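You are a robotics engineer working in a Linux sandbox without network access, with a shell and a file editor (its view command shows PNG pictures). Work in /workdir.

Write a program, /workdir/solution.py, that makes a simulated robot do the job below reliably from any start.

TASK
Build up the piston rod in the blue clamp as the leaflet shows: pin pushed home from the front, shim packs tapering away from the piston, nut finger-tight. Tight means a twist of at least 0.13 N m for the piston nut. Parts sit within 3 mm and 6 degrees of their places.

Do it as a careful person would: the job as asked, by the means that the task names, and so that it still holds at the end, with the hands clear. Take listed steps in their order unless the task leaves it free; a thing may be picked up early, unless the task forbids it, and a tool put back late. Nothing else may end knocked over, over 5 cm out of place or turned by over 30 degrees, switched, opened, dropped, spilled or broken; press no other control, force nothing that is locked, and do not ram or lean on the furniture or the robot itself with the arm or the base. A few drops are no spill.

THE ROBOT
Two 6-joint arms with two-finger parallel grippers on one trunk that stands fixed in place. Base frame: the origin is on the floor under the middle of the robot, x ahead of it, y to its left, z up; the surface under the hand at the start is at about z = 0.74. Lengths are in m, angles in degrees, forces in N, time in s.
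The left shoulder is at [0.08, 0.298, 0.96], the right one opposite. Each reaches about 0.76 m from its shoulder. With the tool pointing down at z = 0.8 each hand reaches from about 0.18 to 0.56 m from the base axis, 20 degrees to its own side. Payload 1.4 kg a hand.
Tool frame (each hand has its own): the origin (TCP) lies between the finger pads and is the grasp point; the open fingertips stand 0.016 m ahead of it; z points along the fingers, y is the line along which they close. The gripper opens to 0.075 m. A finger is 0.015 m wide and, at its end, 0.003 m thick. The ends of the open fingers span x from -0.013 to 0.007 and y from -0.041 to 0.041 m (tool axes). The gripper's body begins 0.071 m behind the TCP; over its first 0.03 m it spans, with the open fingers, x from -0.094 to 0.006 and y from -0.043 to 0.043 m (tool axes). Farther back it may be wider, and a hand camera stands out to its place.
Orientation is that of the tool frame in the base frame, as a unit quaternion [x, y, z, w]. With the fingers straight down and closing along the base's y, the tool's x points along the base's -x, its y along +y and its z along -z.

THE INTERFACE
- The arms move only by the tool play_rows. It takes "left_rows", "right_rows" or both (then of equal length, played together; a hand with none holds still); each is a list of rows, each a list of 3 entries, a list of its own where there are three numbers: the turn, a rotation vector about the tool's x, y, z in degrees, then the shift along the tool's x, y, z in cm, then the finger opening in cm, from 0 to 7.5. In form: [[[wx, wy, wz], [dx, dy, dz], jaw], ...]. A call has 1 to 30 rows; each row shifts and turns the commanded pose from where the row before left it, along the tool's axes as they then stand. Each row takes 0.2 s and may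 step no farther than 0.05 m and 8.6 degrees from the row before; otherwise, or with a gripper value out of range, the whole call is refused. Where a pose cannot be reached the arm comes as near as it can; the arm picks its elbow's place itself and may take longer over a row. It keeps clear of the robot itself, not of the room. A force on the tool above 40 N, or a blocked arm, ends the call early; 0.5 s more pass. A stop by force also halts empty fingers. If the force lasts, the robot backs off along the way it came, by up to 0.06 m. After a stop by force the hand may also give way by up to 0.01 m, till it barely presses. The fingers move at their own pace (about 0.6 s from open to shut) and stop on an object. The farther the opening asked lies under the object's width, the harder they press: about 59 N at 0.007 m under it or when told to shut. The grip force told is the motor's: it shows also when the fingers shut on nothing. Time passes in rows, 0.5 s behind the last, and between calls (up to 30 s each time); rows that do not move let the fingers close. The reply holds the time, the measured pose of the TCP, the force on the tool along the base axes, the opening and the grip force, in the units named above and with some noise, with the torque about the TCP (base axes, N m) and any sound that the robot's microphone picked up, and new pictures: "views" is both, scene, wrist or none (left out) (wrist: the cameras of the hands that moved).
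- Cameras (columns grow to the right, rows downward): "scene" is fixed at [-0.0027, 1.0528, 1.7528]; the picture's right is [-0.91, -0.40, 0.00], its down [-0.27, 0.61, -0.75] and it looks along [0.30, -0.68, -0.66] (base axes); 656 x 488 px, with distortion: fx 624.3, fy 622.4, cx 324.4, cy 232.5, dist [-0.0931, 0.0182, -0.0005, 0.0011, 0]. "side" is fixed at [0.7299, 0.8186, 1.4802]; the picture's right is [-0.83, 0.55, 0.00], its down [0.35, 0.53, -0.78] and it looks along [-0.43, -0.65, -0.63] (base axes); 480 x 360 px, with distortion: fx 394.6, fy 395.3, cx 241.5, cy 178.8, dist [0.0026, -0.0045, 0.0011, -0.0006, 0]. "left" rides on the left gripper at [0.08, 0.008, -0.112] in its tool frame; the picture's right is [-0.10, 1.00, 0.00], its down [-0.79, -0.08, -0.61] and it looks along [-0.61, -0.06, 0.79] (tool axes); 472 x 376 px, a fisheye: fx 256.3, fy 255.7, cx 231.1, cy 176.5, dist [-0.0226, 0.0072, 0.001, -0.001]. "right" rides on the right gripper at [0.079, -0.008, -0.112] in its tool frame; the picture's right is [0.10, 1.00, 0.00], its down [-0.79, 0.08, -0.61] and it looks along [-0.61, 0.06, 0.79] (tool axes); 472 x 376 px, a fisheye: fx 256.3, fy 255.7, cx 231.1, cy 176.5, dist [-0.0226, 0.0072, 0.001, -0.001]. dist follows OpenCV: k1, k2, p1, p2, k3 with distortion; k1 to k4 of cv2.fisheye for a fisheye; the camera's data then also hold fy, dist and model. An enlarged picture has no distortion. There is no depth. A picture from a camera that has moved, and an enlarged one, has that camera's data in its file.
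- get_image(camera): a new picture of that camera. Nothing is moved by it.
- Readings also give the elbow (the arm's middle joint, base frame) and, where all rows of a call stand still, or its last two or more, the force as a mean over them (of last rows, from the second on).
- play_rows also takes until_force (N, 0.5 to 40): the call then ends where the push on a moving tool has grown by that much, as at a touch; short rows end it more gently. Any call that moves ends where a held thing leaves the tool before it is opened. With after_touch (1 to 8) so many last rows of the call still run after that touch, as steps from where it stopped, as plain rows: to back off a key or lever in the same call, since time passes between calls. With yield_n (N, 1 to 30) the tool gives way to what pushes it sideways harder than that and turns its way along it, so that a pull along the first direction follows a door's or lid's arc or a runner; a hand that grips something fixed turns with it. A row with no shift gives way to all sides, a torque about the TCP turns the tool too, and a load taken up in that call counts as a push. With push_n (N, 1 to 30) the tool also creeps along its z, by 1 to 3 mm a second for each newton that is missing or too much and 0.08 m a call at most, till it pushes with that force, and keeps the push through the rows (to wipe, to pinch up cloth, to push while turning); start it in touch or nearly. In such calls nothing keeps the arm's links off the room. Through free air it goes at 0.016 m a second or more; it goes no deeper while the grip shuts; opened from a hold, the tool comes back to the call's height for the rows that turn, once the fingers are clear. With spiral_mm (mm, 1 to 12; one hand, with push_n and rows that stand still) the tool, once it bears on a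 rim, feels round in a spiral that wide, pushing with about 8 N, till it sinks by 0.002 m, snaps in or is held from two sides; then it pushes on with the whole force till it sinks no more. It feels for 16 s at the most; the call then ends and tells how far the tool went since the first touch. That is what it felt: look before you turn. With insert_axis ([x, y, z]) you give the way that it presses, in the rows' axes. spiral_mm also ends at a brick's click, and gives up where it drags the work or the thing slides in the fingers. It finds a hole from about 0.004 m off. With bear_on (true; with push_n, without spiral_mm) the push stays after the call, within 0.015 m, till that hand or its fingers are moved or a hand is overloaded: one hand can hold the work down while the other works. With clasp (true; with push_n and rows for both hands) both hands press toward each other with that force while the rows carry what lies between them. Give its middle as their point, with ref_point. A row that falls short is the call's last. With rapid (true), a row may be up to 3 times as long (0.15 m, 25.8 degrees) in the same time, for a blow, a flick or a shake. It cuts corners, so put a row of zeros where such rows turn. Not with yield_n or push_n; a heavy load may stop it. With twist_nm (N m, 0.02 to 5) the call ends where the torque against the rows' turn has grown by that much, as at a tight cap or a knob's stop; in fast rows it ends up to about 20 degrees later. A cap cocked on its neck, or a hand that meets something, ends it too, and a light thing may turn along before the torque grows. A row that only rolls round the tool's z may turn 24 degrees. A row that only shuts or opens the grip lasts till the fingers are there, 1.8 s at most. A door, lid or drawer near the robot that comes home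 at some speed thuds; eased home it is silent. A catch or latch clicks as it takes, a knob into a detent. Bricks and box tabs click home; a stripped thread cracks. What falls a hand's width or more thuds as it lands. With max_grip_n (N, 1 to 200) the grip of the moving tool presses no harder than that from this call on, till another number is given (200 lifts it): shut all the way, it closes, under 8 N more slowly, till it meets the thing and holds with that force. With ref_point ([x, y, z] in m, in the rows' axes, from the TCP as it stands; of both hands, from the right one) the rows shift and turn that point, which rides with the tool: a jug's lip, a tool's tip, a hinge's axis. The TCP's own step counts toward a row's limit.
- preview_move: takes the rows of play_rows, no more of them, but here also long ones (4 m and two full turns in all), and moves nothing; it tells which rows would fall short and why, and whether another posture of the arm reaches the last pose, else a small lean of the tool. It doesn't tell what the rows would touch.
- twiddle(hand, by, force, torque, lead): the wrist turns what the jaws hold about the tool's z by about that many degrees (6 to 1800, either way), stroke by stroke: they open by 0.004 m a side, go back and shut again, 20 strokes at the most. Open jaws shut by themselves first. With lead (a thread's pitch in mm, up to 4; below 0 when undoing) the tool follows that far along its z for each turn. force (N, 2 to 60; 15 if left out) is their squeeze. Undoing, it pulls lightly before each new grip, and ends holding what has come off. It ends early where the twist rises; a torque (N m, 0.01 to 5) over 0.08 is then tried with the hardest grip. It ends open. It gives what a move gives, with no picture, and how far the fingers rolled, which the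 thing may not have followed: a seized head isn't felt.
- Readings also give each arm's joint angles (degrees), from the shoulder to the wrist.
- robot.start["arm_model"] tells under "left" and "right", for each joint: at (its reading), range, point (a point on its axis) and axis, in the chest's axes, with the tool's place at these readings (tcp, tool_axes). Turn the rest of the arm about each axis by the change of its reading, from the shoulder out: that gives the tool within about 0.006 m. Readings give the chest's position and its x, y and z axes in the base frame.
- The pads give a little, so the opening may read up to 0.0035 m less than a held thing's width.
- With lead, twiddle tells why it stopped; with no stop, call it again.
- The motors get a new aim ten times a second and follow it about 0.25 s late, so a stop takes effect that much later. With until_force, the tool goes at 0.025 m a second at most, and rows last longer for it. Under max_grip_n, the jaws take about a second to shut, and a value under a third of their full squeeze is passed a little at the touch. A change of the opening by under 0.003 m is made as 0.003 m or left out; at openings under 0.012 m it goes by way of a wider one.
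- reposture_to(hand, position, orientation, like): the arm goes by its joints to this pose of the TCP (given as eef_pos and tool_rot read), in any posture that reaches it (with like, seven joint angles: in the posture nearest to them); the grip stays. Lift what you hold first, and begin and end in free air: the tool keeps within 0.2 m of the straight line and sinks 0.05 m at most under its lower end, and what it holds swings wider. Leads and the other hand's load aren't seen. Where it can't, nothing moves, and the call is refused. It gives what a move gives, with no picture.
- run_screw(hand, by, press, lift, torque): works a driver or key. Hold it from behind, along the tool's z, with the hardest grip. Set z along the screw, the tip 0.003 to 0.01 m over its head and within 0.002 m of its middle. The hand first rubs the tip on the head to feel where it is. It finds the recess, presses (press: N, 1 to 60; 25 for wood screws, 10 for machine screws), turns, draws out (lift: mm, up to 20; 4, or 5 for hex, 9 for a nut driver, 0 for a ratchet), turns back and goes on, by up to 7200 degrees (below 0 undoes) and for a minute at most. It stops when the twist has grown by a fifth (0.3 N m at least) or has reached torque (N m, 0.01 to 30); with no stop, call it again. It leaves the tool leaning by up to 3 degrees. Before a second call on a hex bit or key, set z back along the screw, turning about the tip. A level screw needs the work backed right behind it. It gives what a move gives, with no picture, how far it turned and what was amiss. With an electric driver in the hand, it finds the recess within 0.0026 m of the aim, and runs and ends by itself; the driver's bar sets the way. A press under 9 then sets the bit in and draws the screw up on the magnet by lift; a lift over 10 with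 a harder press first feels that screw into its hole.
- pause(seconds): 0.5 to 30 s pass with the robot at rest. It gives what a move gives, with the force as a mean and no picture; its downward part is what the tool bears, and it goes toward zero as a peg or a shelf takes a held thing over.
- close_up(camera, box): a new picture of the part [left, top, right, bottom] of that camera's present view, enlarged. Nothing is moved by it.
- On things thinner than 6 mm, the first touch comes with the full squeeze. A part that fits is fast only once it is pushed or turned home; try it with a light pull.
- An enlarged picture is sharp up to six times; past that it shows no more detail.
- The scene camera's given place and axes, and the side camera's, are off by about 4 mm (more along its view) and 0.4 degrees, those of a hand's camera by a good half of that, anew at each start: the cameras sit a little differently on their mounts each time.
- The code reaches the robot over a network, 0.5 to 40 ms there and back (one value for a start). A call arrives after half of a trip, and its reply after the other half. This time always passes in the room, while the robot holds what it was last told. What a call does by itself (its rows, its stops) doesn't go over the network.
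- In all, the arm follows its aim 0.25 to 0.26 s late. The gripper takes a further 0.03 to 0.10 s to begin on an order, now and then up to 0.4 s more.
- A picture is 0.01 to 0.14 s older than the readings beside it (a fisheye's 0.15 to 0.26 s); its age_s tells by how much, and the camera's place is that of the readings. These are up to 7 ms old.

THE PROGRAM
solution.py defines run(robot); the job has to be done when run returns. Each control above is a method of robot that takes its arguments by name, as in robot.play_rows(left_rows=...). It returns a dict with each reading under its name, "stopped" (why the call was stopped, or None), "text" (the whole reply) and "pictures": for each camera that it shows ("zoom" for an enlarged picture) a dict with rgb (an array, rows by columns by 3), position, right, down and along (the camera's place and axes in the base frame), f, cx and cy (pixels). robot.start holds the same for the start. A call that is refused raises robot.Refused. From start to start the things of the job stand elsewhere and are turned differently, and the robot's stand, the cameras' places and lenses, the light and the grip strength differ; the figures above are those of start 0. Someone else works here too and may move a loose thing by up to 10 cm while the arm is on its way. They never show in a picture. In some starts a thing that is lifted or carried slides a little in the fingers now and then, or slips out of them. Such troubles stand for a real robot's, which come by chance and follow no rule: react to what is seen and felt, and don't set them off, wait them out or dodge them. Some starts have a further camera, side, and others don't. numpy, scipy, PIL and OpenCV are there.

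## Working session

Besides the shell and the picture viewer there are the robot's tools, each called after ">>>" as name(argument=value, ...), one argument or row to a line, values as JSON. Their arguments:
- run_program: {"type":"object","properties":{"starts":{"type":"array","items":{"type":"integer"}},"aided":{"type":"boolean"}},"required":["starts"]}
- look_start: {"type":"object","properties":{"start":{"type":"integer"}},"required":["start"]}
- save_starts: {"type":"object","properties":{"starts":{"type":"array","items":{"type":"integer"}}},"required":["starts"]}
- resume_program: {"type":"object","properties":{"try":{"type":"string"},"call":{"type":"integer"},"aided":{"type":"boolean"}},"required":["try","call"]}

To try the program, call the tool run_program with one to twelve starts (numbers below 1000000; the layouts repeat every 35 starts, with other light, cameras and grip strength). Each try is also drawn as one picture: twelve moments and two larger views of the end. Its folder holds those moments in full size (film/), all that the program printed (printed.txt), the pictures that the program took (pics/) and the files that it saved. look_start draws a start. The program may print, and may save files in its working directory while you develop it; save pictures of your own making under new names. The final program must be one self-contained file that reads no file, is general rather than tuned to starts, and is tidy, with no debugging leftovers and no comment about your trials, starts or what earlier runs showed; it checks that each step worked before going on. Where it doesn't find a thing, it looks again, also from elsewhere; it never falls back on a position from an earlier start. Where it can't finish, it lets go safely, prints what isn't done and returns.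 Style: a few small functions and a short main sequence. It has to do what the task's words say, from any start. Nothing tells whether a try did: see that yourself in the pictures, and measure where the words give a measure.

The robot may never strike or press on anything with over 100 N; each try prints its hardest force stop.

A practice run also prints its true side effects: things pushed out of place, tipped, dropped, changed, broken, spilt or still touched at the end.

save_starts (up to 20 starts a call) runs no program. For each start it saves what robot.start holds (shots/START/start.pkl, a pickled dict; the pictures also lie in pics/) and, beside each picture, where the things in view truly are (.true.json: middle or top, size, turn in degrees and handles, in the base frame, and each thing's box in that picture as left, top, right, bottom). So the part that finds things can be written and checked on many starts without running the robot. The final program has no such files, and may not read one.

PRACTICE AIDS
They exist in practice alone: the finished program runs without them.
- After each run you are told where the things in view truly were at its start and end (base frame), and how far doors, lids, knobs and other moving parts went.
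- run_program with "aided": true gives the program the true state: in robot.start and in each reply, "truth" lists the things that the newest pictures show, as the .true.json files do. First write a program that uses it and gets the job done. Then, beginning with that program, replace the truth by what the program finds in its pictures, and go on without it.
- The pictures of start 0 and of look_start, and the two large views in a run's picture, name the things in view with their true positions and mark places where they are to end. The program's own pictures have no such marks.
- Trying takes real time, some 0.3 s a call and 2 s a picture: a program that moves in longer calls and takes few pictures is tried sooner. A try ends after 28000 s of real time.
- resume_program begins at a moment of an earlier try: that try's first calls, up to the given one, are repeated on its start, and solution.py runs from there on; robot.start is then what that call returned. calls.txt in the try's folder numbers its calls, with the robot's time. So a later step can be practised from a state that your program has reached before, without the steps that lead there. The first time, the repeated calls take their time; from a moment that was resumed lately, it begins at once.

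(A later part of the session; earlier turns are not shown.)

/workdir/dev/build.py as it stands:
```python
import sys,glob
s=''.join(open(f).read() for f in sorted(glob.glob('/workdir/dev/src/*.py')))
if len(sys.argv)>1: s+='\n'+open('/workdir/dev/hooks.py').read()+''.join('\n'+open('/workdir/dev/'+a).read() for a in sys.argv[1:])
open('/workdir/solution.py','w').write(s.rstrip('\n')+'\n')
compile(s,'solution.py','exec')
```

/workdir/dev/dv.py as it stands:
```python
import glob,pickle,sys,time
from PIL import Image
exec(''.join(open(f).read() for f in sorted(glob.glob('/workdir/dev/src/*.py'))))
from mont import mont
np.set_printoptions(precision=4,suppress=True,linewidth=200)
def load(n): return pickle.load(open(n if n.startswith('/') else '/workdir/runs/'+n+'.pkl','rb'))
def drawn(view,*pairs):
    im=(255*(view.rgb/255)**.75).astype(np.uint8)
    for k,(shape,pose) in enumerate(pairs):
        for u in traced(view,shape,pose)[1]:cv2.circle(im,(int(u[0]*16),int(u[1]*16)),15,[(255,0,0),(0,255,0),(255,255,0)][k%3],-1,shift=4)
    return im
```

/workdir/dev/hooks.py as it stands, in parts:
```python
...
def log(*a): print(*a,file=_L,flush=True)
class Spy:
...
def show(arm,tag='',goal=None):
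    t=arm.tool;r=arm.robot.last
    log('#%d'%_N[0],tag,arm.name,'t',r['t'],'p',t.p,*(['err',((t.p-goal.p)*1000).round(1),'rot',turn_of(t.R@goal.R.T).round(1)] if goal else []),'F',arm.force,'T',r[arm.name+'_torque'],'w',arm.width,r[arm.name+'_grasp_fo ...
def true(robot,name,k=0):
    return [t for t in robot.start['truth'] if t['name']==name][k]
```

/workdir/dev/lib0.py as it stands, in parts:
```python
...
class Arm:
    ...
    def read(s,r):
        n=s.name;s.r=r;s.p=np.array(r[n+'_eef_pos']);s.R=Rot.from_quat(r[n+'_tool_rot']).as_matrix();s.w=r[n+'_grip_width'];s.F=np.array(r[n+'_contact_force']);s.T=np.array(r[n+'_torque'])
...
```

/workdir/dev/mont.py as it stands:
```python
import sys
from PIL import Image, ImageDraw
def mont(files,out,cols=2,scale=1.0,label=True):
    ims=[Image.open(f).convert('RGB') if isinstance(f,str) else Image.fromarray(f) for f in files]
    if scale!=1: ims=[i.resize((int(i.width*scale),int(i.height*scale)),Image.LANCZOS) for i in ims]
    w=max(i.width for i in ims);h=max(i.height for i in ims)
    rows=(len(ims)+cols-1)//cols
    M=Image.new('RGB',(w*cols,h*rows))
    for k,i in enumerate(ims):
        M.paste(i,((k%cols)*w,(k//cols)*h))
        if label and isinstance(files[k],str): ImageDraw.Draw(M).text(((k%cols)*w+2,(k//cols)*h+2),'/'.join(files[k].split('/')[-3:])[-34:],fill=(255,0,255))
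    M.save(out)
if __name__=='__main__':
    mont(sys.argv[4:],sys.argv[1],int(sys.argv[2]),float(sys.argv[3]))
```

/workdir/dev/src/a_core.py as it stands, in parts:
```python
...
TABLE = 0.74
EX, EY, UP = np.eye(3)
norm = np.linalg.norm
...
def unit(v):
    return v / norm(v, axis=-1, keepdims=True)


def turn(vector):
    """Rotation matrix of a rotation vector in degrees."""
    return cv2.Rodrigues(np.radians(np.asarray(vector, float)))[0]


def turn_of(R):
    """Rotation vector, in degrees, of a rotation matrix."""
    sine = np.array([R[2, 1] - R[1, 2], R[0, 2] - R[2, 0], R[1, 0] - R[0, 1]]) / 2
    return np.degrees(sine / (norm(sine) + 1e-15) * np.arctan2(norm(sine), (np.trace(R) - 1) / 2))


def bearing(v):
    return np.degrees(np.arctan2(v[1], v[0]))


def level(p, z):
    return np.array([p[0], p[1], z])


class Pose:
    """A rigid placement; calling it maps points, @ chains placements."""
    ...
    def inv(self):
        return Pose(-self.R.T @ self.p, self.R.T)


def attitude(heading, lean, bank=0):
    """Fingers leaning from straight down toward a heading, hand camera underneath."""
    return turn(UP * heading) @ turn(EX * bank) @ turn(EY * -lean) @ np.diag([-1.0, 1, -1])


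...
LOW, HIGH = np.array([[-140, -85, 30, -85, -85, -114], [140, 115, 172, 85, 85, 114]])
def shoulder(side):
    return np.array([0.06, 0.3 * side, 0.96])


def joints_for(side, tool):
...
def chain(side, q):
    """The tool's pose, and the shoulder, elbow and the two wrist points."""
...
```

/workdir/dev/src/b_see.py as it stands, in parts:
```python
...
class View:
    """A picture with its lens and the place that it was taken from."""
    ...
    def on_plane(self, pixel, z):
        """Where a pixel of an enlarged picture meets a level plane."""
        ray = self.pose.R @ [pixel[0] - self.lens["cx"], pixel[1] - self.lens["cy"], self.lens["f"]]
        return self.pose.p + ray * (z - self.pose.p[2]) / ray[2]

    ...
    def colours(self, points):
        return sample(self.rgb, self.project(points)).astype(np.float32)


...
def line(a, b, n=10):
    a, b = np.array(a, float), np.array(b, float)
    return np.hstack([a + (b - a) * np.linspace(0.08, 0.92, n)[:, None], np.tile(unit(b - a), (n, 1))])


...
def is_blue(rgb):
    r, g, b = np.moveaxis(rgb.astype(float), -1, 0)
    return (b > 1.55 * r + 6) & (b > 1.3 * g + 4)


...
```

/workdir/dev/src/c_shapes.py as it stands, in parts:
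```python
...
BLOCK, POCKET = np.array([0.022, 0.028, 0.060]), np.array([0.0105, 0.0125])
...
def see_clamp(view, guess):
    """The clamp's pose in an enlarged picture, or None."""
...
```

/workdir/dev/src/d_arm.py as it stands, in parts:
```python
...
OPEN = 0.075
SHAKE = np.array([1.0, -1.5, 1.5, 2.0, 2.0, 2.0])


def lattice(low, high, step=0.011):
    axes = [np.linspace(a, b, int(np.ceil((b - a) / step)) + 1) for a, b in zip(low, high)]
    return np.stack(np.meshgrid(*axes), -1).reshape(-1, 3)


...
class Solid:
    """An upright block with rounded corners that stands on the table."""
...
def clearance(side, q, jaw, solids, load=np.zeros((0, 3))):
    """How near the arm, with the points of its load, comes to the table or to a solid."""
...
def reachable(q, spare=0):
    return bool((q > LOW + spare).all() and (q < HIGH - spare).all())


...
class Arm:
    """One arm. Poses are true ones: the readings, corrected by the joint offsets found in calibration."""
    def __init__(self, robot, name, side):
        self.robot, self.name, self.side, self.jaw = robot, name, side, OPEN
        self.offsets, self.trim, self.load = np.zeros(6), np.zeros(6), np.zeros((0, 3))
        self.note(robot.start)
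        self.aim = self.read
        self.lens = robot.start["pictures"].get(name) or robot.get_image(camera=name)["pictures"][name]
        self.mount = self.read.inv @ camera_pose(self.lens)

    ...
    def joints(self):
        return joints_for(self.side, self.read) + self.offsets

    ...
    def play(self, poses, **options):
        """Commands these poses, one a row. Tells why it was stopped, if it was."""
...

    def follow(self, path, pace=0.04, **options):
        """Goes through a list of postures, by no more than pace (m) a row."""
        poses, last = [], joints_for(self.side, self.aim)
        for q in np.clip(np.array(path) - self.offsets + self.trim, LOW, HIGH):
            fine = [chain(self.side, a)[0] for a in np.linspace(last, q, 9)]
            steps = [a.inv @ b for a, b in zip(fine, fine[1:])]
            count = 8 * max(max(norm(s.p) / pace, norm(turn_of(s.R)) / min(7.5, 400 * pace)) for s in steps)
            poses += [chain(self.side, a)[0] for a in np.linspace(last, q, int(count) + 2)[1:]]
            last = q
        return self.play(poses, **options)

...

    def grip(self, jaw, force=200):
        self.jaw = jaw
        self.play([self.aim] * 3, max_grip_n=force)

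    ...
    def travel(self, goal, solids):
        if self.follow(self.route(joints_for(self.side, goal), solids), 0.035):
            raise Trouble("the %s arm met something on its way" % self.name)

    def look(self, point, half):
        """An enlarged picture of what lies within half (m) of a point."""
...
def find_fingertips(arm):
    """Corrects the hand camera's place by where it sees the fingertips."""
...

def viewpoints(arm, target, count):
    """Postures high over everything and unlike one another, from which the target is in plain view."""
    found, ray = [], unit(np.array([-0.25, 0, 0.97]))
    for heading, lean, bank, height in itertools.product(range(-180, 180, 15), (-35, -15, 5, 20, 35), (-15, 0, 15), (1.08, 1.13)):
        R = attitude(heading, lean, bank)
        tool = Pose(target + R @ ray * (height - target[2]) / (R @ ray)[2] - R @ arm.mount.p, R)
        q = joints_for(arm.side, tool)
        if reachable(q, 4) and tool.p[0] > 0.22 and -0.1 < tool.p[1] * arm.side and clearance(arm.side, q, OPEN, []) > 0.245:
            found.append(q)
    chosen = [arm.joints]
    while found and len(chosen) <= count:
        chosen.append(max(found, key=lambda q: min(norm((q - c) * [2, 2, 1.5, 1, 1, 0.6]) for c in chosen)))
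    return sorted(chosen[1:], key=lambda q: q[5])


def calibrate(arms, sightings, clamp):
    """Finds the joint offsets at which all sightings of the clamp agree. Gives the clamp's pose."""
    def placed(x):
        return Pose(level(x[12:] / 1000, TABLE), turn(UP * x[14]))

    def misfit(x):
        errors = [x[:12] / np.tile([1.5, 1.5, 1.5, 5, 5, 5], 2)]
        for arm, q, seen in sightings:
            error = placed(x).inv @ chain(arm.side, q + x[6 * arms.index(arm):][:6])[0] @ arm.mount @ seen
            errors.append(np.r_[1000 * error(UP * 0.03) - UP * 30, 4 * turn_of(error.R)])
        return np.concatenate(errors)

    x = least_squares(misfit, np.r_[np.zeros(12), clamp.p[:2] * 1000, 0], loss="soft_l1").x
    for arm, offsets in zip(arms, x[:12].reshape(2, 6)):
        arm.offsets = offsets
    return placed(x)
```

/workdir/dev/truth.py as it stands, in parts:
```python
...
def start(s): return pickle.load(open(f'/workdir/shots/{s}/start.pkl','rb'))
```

```bash
cd /workdir; cat runs/009_start10/log.txt | cut -c1-260
```

```text
cart1 median [1.9  1.1  0.86 0.53 0.38 0.46 0.57] best so far [1.86 0.9  0.64 0.38 0.29 0.26 0.26]
[[2.3 1.3 0.8 0.5 0.5 0.9 1.1]
 [2.5 1.2 1.  0.6 0.7 0.6 0.6]
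 [2.3 1.1 1.  0.8 0.2 0.2 0.2]
 [3.  1.2 0.2 0.8 0.3 0.4 1.1]]
drift [[-0.8, -0.2, -0.5, 0.1], [0.1, -0.6, -3.0, 0.8], [0.1, 0.3, -2.3, 0.1], [0.4, 0.0, -1.7, 0.1], [0.6, 0.0, -2.6, 0.6], [-0.2, 0.2, -2.6, 0.1], [-0.2, -0.9, -2.7, 0.2], [0.4, -0.5, -0.9, 0.3]]
cart.6 median [2.23 0.76 0.51 0.71 0.62 0.76 0.38] best so far [2.08 0.78 0.42 0.39 0.38 0.38 0.26]
[[2.6 0.6 0.3 0.8 0.8 0.8 0.8]
 [2.1 0.8 0.7 0.7 0.7 0.8 0.6]
 [2.3 0.3 0.2 0.2 0.1 0.1 0.1]
 [1.5 0.1 1.  1.1 0.9 0.7 0.6]]
drift [[0.3, -0.2, -2.0, 0.1], [0.2, -0.8, -1.5, 0.0], [0.2, -0.0, -2.8, 0.3], [0.2, -0.1, -2.5, 0.1], [0.2, 0.5, -1.3, 0.1], [0.2, -0.8, -1.4, 0.1], [-1.7, -1.5, -2.9, 1.2], [1.0, 0.1, -4.2, 0.2]]
joint.6 median [2.36 1.15 0.76 0.61 0.84 0.72 0.71] best so far [2.27 1.17 0.68 0.58 0.57 0.55 0.53]
[[3.6 1.  1.  1.2 1.2 1.1 1.2]
 [3.1 1.5 0.5 0.5 0.5 0.5 0.5]
 [1.8 0.7 0.2 0.1 0.9 0.5 0.5]
 [0.9 0.9 1.  1.  0.8 0.9 0.6]]
drift [[1.2, -0.5, -0.8, 0.4], [1.0, -0.5, -1.2, 0.1], [-0.3, -0.6, -1.1, 0.1], [-0.2, -1.1, -1.3, 0.5], [-0.6, 0.1, -3.9, 0.0], [1.2, -1.1, -1.2, 0.0], [0.1, 1.1, -3.1, 0.1], [1.6, -0.5, 0.7, 0.0]]
slowcycle median [3.78 4.9  1.73 1.11 0.88 0.75 0.57] best so far [3.8  3.8  1.67 1.01 0.84 0.64 0.5 ]
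[[1.5 2.  1.5 1.1 1.1 0.9 0.9]
 [4.  4.7 0.9 0.8 0.7 0.8 0.5]
 [2.7 3.3 1.5 0.9 1.7 1.2 1.2]
 [4.1 5.1 0.9 1.2 0.7 0.6 0.2]]
drift [[0.0, 0.1, -3.6, 0.1], [-0.1, 0.9, -4.2, 0.1], [-0.6, 0.1, -5.1, 0.1], [-0.0, 0.7, -4.6, 0.1], [-0.3, -0.1, -2.7, 0.9], [0.5, -0.3, -2.7, 0.1], [-0.9, 0.0, -3.7, 0.1], [-0.9, -1.5, -3.6, 0.1]]
cartslow median [3.87 3.03 1.28 0.45 0.43 0.66 0.62] best so far [4.65 2.75 1.5  0.58 0.42 0.37 0.29]
[[3.9 3.6 1.7 0.6 1.  0.8 0.2]
 [3.8 3.2 1.1 0.3 0.4 0.4 0.5]
 [7.9 1.9 1.5 0.3 0.4 0.6 0.7]
 [3.9 2.9 1.7 1.2 0.7 0.6 0.3]]
drift [[0.0, -0.2, -1.2, 0.2], [-0.2, -0.0, -3.1, 0.0], [-0.4, 0.1, -5.0, 0.1], [0.6, -0.4, -1.8, 0.1], [0.4, -1.2, -2.1, 0.9], [0.1, 0.3, -1.6, 0.1], [-1.2, 0.4, -6.4, 0.2], [-0.2, -0.3, -2.6, 0.1]]
```

```bash
cd /workdir/dev; python3 - <<'E'
s=open('src/d_arm.py').read()
a=s.index('    def follow(');b=s.index('    def grip(')
s=s[:a]+'''    def follow(self, path, pace=0.035, **options):
        """Goes through a list of postures, by no more than pace (m) a row."""
        poses, last = [], joints_for(self.side, self.aim)
        for q in np.clip(np.array(path) - self.offsets, LOW, HIGH):
            fine = [chain(self.side, a)[0] for a in np.linspace(last, q, 9)]
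            steps = [a.inv @ b for a, b in zip(fine, fine[1:])]
            count = 8 * max(max(norm(step.p) / pace, norm(turn_of(step.R)) / 7.5) for step in steps)
            poses += [chain(self.side, a)[0] for a in np.linspace(last, q, int(count) + 2)[1:]]
            last = q
        return self.play(poses, **options)

    def shift(self, way, spin=np.zeros(3), pace=0.01, **options):
        """Moves the command along a straight line."""
        shares = np.linspace(0, 1, int(max(norm(way) / pace, norm(spin) / 5)) + 2)[1:]
        return self.play([Pose(self.aim.p + way * s, turn(spin * s) @ self.aim.R) for s in shares], **options)

    def move(self, goal, **options):
        """Goes straight to a pose, keeping the lead that the command has over the soft joints."""
        goal = chain(self.side, joints_for(self.side, goal) - self.offsets)[0]
        spin = turn_of(goal.R @ self.read.R.T)
        return self.shift(goal.p - self.read.p, spin * (norm(spin) > 0.6), **options)

    def settle(self, goal, within=0.0004):
        """Repeats a move until friction leaves the hand near enough."""
        for _ in range(8):
            if self.move(goal) or norm((self.tool.p - goal.p) * [1, 1, 0.5]) < within:
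                return

'''+s[b:]
s=s.replace("SHAKE = np.array([1.0, -1.5, 1.5, 2.0, 2.0, 2.0])\n","").replace("self.offsets, self.trim, self.load = np.zeros(6), np.zeros(6), np.zeros((0, 3))","self.offsets, self.load = np.zeros(6), np.zeros((0, 3))").replace("solids), 0.035):","solids)):")
a=s.index('def viewpoints(');b=s.index('def calibrate(')
s=s[:a]+'''def viewpoints(arm, target, banks=(0,)):
    """The postures high over everything from which the target is in plain view, steepest first."""
    ray, outward = unit(np.array([-0.28, 0, 0.96])), bearing(target - shoulder(arm.side))
    for lean, aside, bank, height in itertools.product(range(-15, 46, 10), (0, 20, -20, 45, -45, 70, -70), banks, (1.13, 1.08)):
        R = attitude(outward + aside, lean, bank)
        tool = Pose(target + R @ ray * (height - target[2]) / (R @ ray)[2] - R @ arm.mount.p, R)
        q = joints_for(arm.side, tool)
        if reachable(q, 4) and tool.p[0] > 0.2 and tool.p[1] * arm.side > -0.1 and clearance(arm.side, q, OPEN, []) > 0.255:
            yield q


def varied(postures, count):
    """Some postures that are as unlike as can be."""
    chosen = postures[:1]
    while len(chosen) < min(count, len(postures)):
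        chosen.append(max(postures, key=lambda q: min(norm((q - c) * [2, 2, 1.5, 1, 1, 0.6]) for c in chosen)))
    return sorted(chosen, key=lambda q: q[0])


'''+s[b:]
open('src/d_arm.py','w').write(s)
E
cat > xc.py <<'E'
def rough_clamp(robot):
    grid=lattice([.25,-.2,.785],[.7,.25,.785],.003);n=len(np.unique(grid[:,0]));m=0
    for p in robot.start['pictures'].values():
        m=m+cv2.blur(is_blue(View(p).colours(grid.reshape(-1,n,3))).astype(np.float32),(17,19))
    return Pose(level(grid[np.argmax(m)],TABLE))
def park(arm,solids): arm.travel(Pose([.22,.42*arm.side,1.03],attitude(30*arm.side,20)),solids)
high=[Solid(Pose([.6,0,0]),.95,0,(.4,1))]
def prepare(robot):
    arms=[Arm(robot,'left',1),Arm(robot,'right',-1)];clamp=rough_clamp(robot);log('rough',clamp.p)
    sight=[]
    park(arms[1],high)
    for arm in arms:
        ok=False;guess=clamp
        for q in varied([q for q in viewpoints(arm,clamp(UP*.03),(0,15,-15)) if abs(q[5])<70],7):
            arm.travel(chain(arm.side,q)[0],high)
            if not ok: TAG[0]='tips';ok=find_fingertips(arm)
            TAG[0]='clamp';v=arm.look(clamp(UP*.03),.115);P=see_clamp(v,clamp);log(arm.name,q.round(0),P and P.p)
            if P:sight.append((arm,arm.joints,v.pose.inv@P))
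        park(arm,high)
    clamp=calibrate(arms,sight,clamp);log('clamp',clamp.p,turn_of(clamp.R),[a.offsets.round(2) for a in arms])
    for arm,q,seen in sight:
        e=clamp.inv@chain(arm.side,q+arm.offsets)[0]@arm.mount@seen;log(arm.name,(e(UP*.03)*1000-UP*30).round(1),turn_of(e.R).round(2))
    pickle.dump(([(a.name,q,s.p,s.R) for a,q,s in sight],[(a.mount.p,a.mount.R) for a in arms]),open('sight.pkl','wb'))
    return arms,clamp
def tiles(arms):
    for arm,ys in zip(arms,((.55,.34,.13),(-.08,-.29))):
        for i,y in enumerate(ys):
            for x in (.29,.49,.69)[::1-2*(i%2)]:
                t=np.array([x,y,TABLE]);q=next(viewpoints(arm,t),None)
                if q is None:log('no view',x,y);continue
                arm.travel(chain(arm.side,q)[0],high);TAG[0]='tile';v=arm.look(t,.16);log('tile',x,y,v.pose.p)
        park(arm,high)
def true_solids(robot,clamp):
    S={'plate':Solid(clamp,.757,0,(.05,.07)),'block':Solid(clamp,.8,0,BLOCK[:2])}
    for i,t in enumerate(robot.start['truth']):
        P=Pose(t['centre'],turn(UP*t['yaw']));z=t['foot_top_z'][1]
        if 'rod' in t['name'] and 'eyed' in t['name']:
            S['rod']=Solid(P,z,.007);S['socket']=Solid(P,.785,0,(.018,.018));S['holder']=Solid(P@Pose([.05,0,0]),.751,0,(.1,.05))
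        elif 'pin' in t['name']:S['pin']=Solid(P,z,0,(.015,.04))
        else:S[i]=Solid(P,z,t['size'][0]/2)
    return S
GRASP=np.array([.002,0,.0105])
E
cat > x3.py <<'E'
def run(robot):
    robot=Spy(robot);arms,clamp=prepare(robot);tiles(arms);pickle.dump(robot.start['truth'],open('truth.pkl','wb'))
    if abs(robot.start['pictures']['scene']['position'][1]-1.0528)>.001:return
    S=true_solids(robot,clamp);solids=list(S.values())
    T=[(t['name'].replace(' ','_')+str(i),np.array(t['centre']),t['foot_top_z']) for i,t in enumerate(robot.start['truth']) if 'eyed' not in t['name'] and 'pin' not in t['name']]
    T+=[('smallblack',np.array([.428,-.148,.763]),[.762,.765]),('smallsilver',np.array([.570,-.223,.763]),[.762,.764]),('nut',np.array([.365,.375,.744]),[.74,.748])]
    for arm in arms:
        for name,c,(z0,z1) in T:
            if (c[1]>-.05)!=(arm.side>0):continue
            out=bearing(c-shoulder(arm.side));best=None
            for a in(0,15,-15,30,-30,45,-45,60,-60,80,-80):
                R=attitude(out+a,46);g=Pose(level(c,max(z1,z0+.01)+.012)-R@GRASP,R);q=joints_for(arm.side,g)
                if reachable(q,2) and clearance(arm.side,q,OPEN,solids)>.006:best=g;break
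            if not best:log('no',name);continue
            hi=best+(UP*.04-level(best.R[:,2],0)*.02)
            arm.travel(hi,solids);TAG[0]=name+'_hi';arm.look(level(c,(z0+z1)/2),.04)
            arm.settle(best,.001);TAG[0]=name+'_lo';arm.look(level(c,(z0+z1)/2),.03);show(arm,name,best);arm.move(hi)
        if arm.side>0:
            rod=np.array(true(robot,'eyed piston rod')['centre']);pin=np.array(true(robot,'clamp pin')['centre']);yaw=true(robot,'clamp pin')['yaw']+90
            for k,(h,l,z,b) in enumerate(((yaw,58,.815,.03),(yaw+35,58,.815,.03),(yaw+65,55,.82,.03),(yaw,45,.85,.03),(yaw,48,.965,0),(yaw+40,48,.965,0),(yaw+70,48,.965,0),(yaw+20,58,.9,0.03))):
                R=attitude(h,l);g=Pose(level(rod,z)-R@GRASP-unit(level(R[:,2],0))*b,R);q=joints_for(1,g)
                if not reachable(q) or clearance(1,q,OPEN,solids)<.005:log('skip',k);continue
                arm.travel(g,solids);TAG[0]='rod%d'%k;arm.look(level(rod,.775 if z<.89 else min(z,.935)),.035)
            for k,(h,l,z) in enumerate(((yaw,45,.81),(yaw+40,40,.82),(yaw+70,35,.82),(yaw,25,.83))):
                R=attitude(h,l);g=Pose(level(pin,z)-R@GRASP-unit(level(R[:,2],0))*.02,R);q=joints_for(1,g)
                if not reachable(q) or clearance(1,q,OPEN,solids)<.005:log('skip pin',k);continue
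                arm.travel(g,solids);TAG[0]='pin%d'%k;arm.look(pin,.045)
        park(arm,solids)
E
python3 - <<'E'
from dv import *
p=load('006_start0/nut');print(View(p).on_plane(np.array([(899-819)/.58,(426-273)/.58]),.747))
p=load('006_start0/collar');print(View(p).on_plane(np.array([(131)/.58,(706-546)/.58]),.749))
E
python3 build.py xc.py x3.py
```

```text
[0.3625 0.377  0.747 ]
[0.312  0.3572 0.749 ]
```

```bash
cd /workdir/dev; sed -i 's/\[.365,.375,.744\]/[.3615,.371,.744]/' x3.py; python3 build.py xc.py x3.py
```

```text
(no output)
```

>>> run_program(
  starts=[0],
  aided=true,
)

```text
start 0: the program ran to its end; ended at 301 s after 292 calls; force stops 0; side effects: none; picture: runs/010_start0/film.png
truly, at the start (base frame, m): eyed piston rod middle [0.516, 0.453, 0.852], turned -101.0 degrees; clamp pin middle [0.497, 0.355, 0.772], turned -101.0 degrees; bump washer middle [0.486, -0.106, 0.763], turned -54.0 degrees; bump rubber middle [0.287, 0.233, 0.755], turned -47.0 degrees; end cover middle [0.366, 0.159, 0.746], turned 50.0 degrees; seal head middle [0.673, 0.283, 0.751], turned 22.0 degrees; rod seal middle [0.314, 0.071, 0.744], turned -46.0 degrees; seal keeper middle [0.411, -0.249, 0.763], turned -54.0 degrees; top-out spring middle [0.327, 0.471, 0.755], turned 113.0 degrees; spring collar middle [0.311, 0.351, 0.744], turned -98.0 degrees; stop plate middle [0.512, -0.265, 0.764], turned -54.0 degrees; small shim pack middle [0.528, -0.164, 0.763], turned -54.0 degrees; large shim pack middle [0.454, -0.307, 0.763], turned -54.0 degrees; banded piston middle [0.388, 0.3, 0.747], turned 71.0 degrees; large shim pack middle [0.47, -0.206, 0.763], turned -54.0 degrees; medium shim pack middle [0.369, -0.19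, 0.763], turned -54.0 degrees
truly, at the end (base frame, m): eyed piston rod middle [0.516, 0.453, 0.852], turned -101.0 degrees; clamp pin middle [0.497, 0.355, 0.772], turned -101.0 degrees; bump washer middle [0.486, -0.106, 0.763], turned -54.0 degrees; bump rubber middle [0.287, 0.233, 0.755], turned -47.0 degrees; end cover middle [0.366, 0.159, 0.746], turned 50.0 degrees; seal head middle [0.673, 0.283, 0.751], turned 22.0 degrees; rod seal middle [0.314, 0.071, 0.744], turned -46.0 degrees; seal keeper middle [0.411, -0.249, 0.763], turned -54.0 degrees; top-out spring middle [0.327, 0.471, 0.755], turned 113.0 degrees; spring collar middle [0.311, 0.351, 0.744], turned -98.0 degrees; stop plate middle [0.512, -0.265, 0.764], turned -54.0 degrees; small shim pack middle [0.528, -0.164, 0.763], turned -54.0 degrees; large shim pack middle [0.454, -0.307, 0.763], turned -54.0 degrees; banded piston middle [0.388, 0.3, 0.747], turned 71.0 degrees; large shim pack middle [0.47, -0.206, 0.763], turned -54.0 degrees; medium shim pack middle [0.369, -0.19, 0.763], turned -54.0 degrees
```

```bash
cd /workdir; cut -c1-150 runs/010_start0/log.txt | grep -v "^#" | tail -42; ls runs/010_start0/*.pkl | xargs -n1 basename | tr '\n' ' '
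```

```text
right [ 38. -34. 110.  67.   2. -28.] None
right [ 53.  29.  54.  79. -12. -13.] [0.4866 0.0477 0.7347]
right [ 64.  13.  72.  75. -22.  15.] [0.4921 0.047  0.7359]
right [ 66.  -4.  99.  58. -23.  38.] [0.4922 0.0492 0.7322]
clamp [0.4857 0.0956 0.74  ] [0.     0.     1.7729] [array([2.22, 0.03, 0.04, 0.63, 0.35, 0.52]), array([ 0.69,  0.43, -0.62, -3.09,  2.25, -2.38])]
left [ 0.2 -2.4 -0.3] [-0.18  0.35 -0.04]
left [0.7 2.  0.8] [-0.03  0.05  0.08]
left [-0.2  0.7  0.1] [0.26 0.26 0.02]
left [-0.4 -1.1  0.3] [-0.17  0.17 -0.16]
left [-0.4 -0.6  0.6] [-0.19  0.03 -0.03]
left [ 0.1  0.3 -0.2] [-0.05 -0.2  -0.02]
left [-0.   0.9 -1.9] [ 0.33  0.07 -0.01]
right [-0.2 -0.2 -0.6] [ 0.12  0.   -0.05]
right [-0.8  1.5 -0.2] [ 0.15 -0.    0.32]
right [ 2.1 -3.3  0. ] [ 0.02 -0.09 -0.11]
right [ 0.3 -0.7 -0.2] [-0.    0.07  0.01]
right [-0.4  0.9  0.7] [0.09 0.06 0.08]
tile 0.29 0.55 [0.1291 0.3767 1.129 ]
tile 0.49 0.55 [0.2838 0.4296 1.1281]
tile 0.69 0.55 [0.2363 0.3706 1.1281]
tile 0.69 0.34 [0.3479 0.3184 1.1319]
tile 0.49 0.34 [0.2545 0.3182 1.1285]
no view 0.29 0.34
no view 0.29 0.13
tile 0.49 0.13 [0.272  0.2148 1.1307]
tile 0.69 0.13 [0.3621 0.2176 1.1313]
tile 0.29 -0.08 [ 0.1865 -0.2923  1.1297]
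tile 0.49 -0.08 [ 0.2771 -0.1868  1.1303]
tile 0.69 -0.08 [ 0.3645 -0.1914  1.1295]
tile 0.69 -0.29 [ 0.3497 -0.2954  1.127 ]
tile 0.49 -0.29 [ 0.2569 -0.2959  1.1295]
no view 0.29 -0.29
  #88 play_rows {} STOP None ["left hand out of reach, approached as far as the arm can: row 10 (row 10: the arm would meet the robot's body; short by
  #91 play_rows {} STOP None ["left hand out of reach, approached as far as the arm can: row 1 (row 1: the arm would meet the robot's body; short by 0
  #92 play_rows {} STOP None ["left hand out of reach, approached as far as the arm can: row 1 (row 1: the arm would meet the robot's body; short by 0
  #93 play_rows {} STOP None ["left hand out of reach, approached as far as the arm can: row 1 (row 1: the arm would meet the robot's body; short by 0
  #94 play_rows {} STOP None ["left hand out of reach, approached as far as the arm can: row 1 (row 1: the arm would meet the robot's body; short by 0
  #95 play_rows {} STOP None ["left hand out of reach, approached as far as the arm can: row 1 (row 1: the arm would meet the robot's body; short by 0
  #96 play_rows {} STOP None ["left hand out of reach, approached as far as the arm can: row 1 (row 1: the arm would meet the robot's body; short by 0
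  #97 play_rows {} STOP None ["left hand out of reach, approached as far as the arm can: row 1 (row 1: the arm would meet the robot's body; short by 0
  #98 play_rows {} STOP None ["left hand out of reach, approached as far as the arm can: row 1 (row 1: the arm would meet the robot's body; short by 0
  #101 play_rows {} STOP None ["left hand out of reach, approached as far as the arm can: row 1 (row 1: the arm would meet the robot's body; short by 
004_tips.pkl 006_clamp.pkl 009_clamp.pkl 012_clamp.pkl 015_clamp.pkl 018_clamp.pkl 021_clamp.pkl 024_clamp.pkl 028_tips.pkl 030_clamp.pkl 033_clamp.pkl 036_clamp.pkl 039_clamp.pkl 042_clamp.pkl 045_clamp.pkl 048_clamp.pkl 052_tile.pkl 055_tile.pkl 058_tile.pkl 061_tile.pkl 064_tile.pkl 067_tile.pkl 070_tile.pkl 074_tile.pkl 077_tile.pkl 080_tile.pkl 083_tile.pkl 086_tile.pkl 090_bump_rubber3_hi.pkl 100_bump_rubber3_lo.pkl 104_end_cover4_hi.pkl 109_end_cover4_lo.pkl 113_seal_head5_hi.pkl 116_seal_head5_lo.pkl 120_rod_seal6_hi.pkl 125_rod_seal6_lo.pkl 129_top-out_spring8_hi.pkl 134_top-out_spring8_lo.pkl 138_spring_collar9_hi.pkl 144_spring_collar9_lo.pkl 148_banded_piston13_hi.pkl 154_banded_piston13_lo.pkl 158_nut_hi.pkl 163_nut_lo.pkl 167_rod0.pkl 170_rod1.pkl 173_rod2.pkl 176_rod3.pkl 179_rod4.pkl 182_rod5.pkl 185_rod6.pkl 188_rod7.pkl 191_pin0.pkl 194_pin1.pkl 197_pin2.pkl 200_pin3.pkl 204_bump_washer2_hi.pkl 210_bump_washer2_lo.pkl 214_seal_keeper7_hi.pkl 221_seal_keeper7_lo.pkl 225_stop_plate10_hi.pkl 232_stop_plate10_lo.pkl 236_small_shim_pack11_hi.pkl 242_small_shim_pack11_lo.pkl 246_large_shim_pack12_hi.pkl 253_large_shim_pack12_lo.pkl 257_large_shim_pack14_hi.pkl 263_large_shim_pack14_lo.pkl 267_medium_shim_pack15_hi.pkl 272_medium_shim_pack15_lo.pkl 276_smallblack_hi.pkl 280_smallblack_lo.pkl 284_smallsilver_hi.pkl 290_smallsilver_lo.pkl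 sight.pkl truth.pkl 
```

```bash
cd /workdir; grep "^  #" runs/010_start0/log.txt | cut -c30-330 | sed -n '1p;2p;10p;11,14p'; grep "^#" runs/010_start0/log.txt | cut -c1-150 | head -5; cd dev; cat > pk.py <<'E'
# python3 pk.py out cols scale run pattern...
from dv import *
fs=[f for p in sys.argv[5:] for f in sorted(glob.glob(f'/workdir/runs/{sys.argv[4]}*/{p}.pkl'))]
ims=[]
for f in fs:
    im=(255*(load(f)['pic']['rgb']/255)**.8).astype(np.uint8)[::-1,::-1].copy();cv2.putText(im,f.split('/')[-1][:-4],(4,22),0,.7,(255,0,255),2);ims.append(im)
mont(ims,'/workdir/tmp/'+sys.argv[1],int(sys.argv[2]),float(sys.argv[3]))
E
python3 pk.py m.jpg 6 .4 010 '*_hi'; python3 pk.py m2.jpg 6 .4 010 '*_lo'
```

```text
["left hand out of reach, approached as far as the arm can: row 10 (row 10: the arm would meet the robot's body; short by 0.021 m and 5.0 degrees)"]
["left hand out of reach, approached as far as the arm can: row 1 (row 1: the arm would meet the robot's body; short by 0.008 m and 1.0 degrees)"]
 ["left hand out of reach, approached as far as the arm can: row 1 (row 1: the arm would meet the robot's body; short by 0.008 m and 2.0 degrees)"]
#100 bump_rubber3 left t 102.1 p [0.2791 0.2403 0.8419] err [-2.5 10.3 51.1] rot [0.6 4.7 1.4] F [ 0.2  0.1 -0.4] T [-0.02, 0.02, -0.01] w 0.075 0.0
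#109 end_cover4 left t 110.8 p [0.3605 0.1613 0.7715] err [ 0.1 -0.3 -1.2] rot [0.1 0.4 0. ] F [-0.5  0.3 -0.1] T [0.0, -0.03, 0.0] w 0.075 0.1
#116 seal_head5 left t 119.2 p [0.6664 0.2829 0.7829] err [-0.4 -0.3  0.2] rot [0.1 0.1 0.1] F [0.5 0.2 0. ] T [-0.02, 0.01, 0.0] w 0.075 0.1
#125 rod_seal6 left t 130.1 p [0.3089 0.0748 0.7705] err [-0.6 -0.3 -0.2] rot [ 0.   0.4 -0.2] F [0.2 0.1 0.2] T [0.0, -0.04, 0.03] w 0.075 0.1
#134 top-out_spring8 left t 140.2 p [0.3225 0.4674 0.79  ] err [ 0.7 -0.2 -0.8] rot [-0.1 -0.2 -0. ] F [-1.1  0.2 -0.6] T [-0.05, -0.04, -0.02] w 0.07
```

View /workdir/tmp/m.jpg

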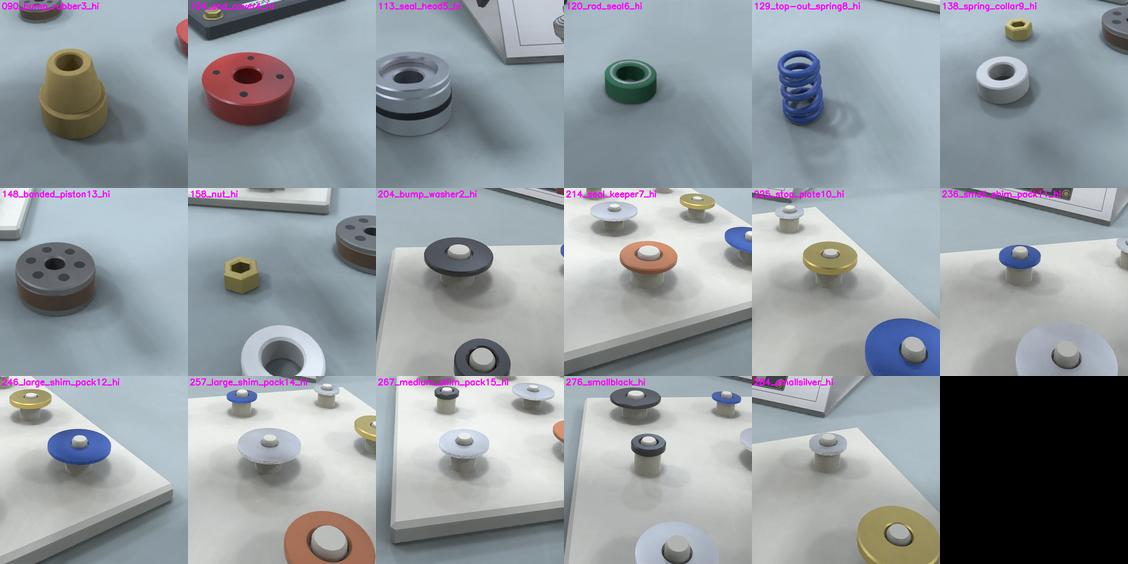

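View /workdir/tmp/m2.jpg

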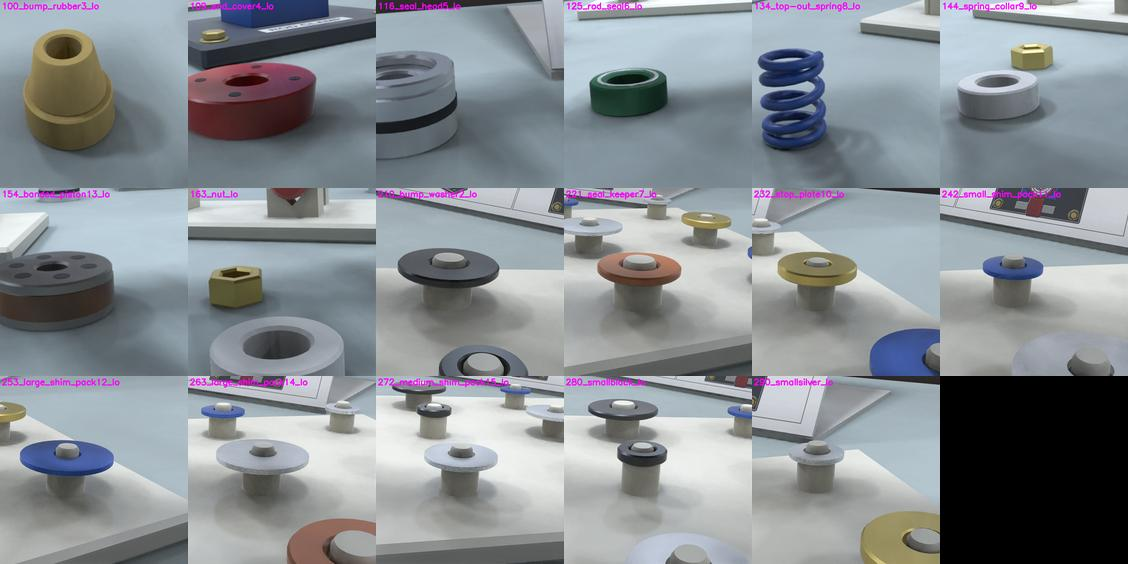

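```bash
cd /workdir/dev; python3 - <<'E'
from dv import *
ims=[]
for n,(x,y) in (('272_medium_shim_pack15_lo',(100,130)),('280_smallblack_lo',(90,130)),('232_stop_plate10_lo',(40,130)),('125_rod_seal6_lo',(50,160)),('144_spring_collar9_lo',(30,160)),('163_nut_lo',(20,170)),('154_banded_piston13_lo',(70,165)),('116_seal_head5_lo',(0,130)),('100_bump_rubber3_lo',(100,190))):
    im=load('010_start0/'+n)['pic']['rgb'][::-1,::-1][y:y+150,x:x+240];ims.append(cv2.resize((255*(im/255)**.8).astype(np.uint8),None,fx=1.5,fy=1.5,interpolation=cv2.INTER_CUBIC))
mont(ims,'../tmp/m.jpg',3)
E
python3 pk.py m2.jpg 4 .58 010 '*_rod?' '*_pin?'
```

```text
(no output)
```

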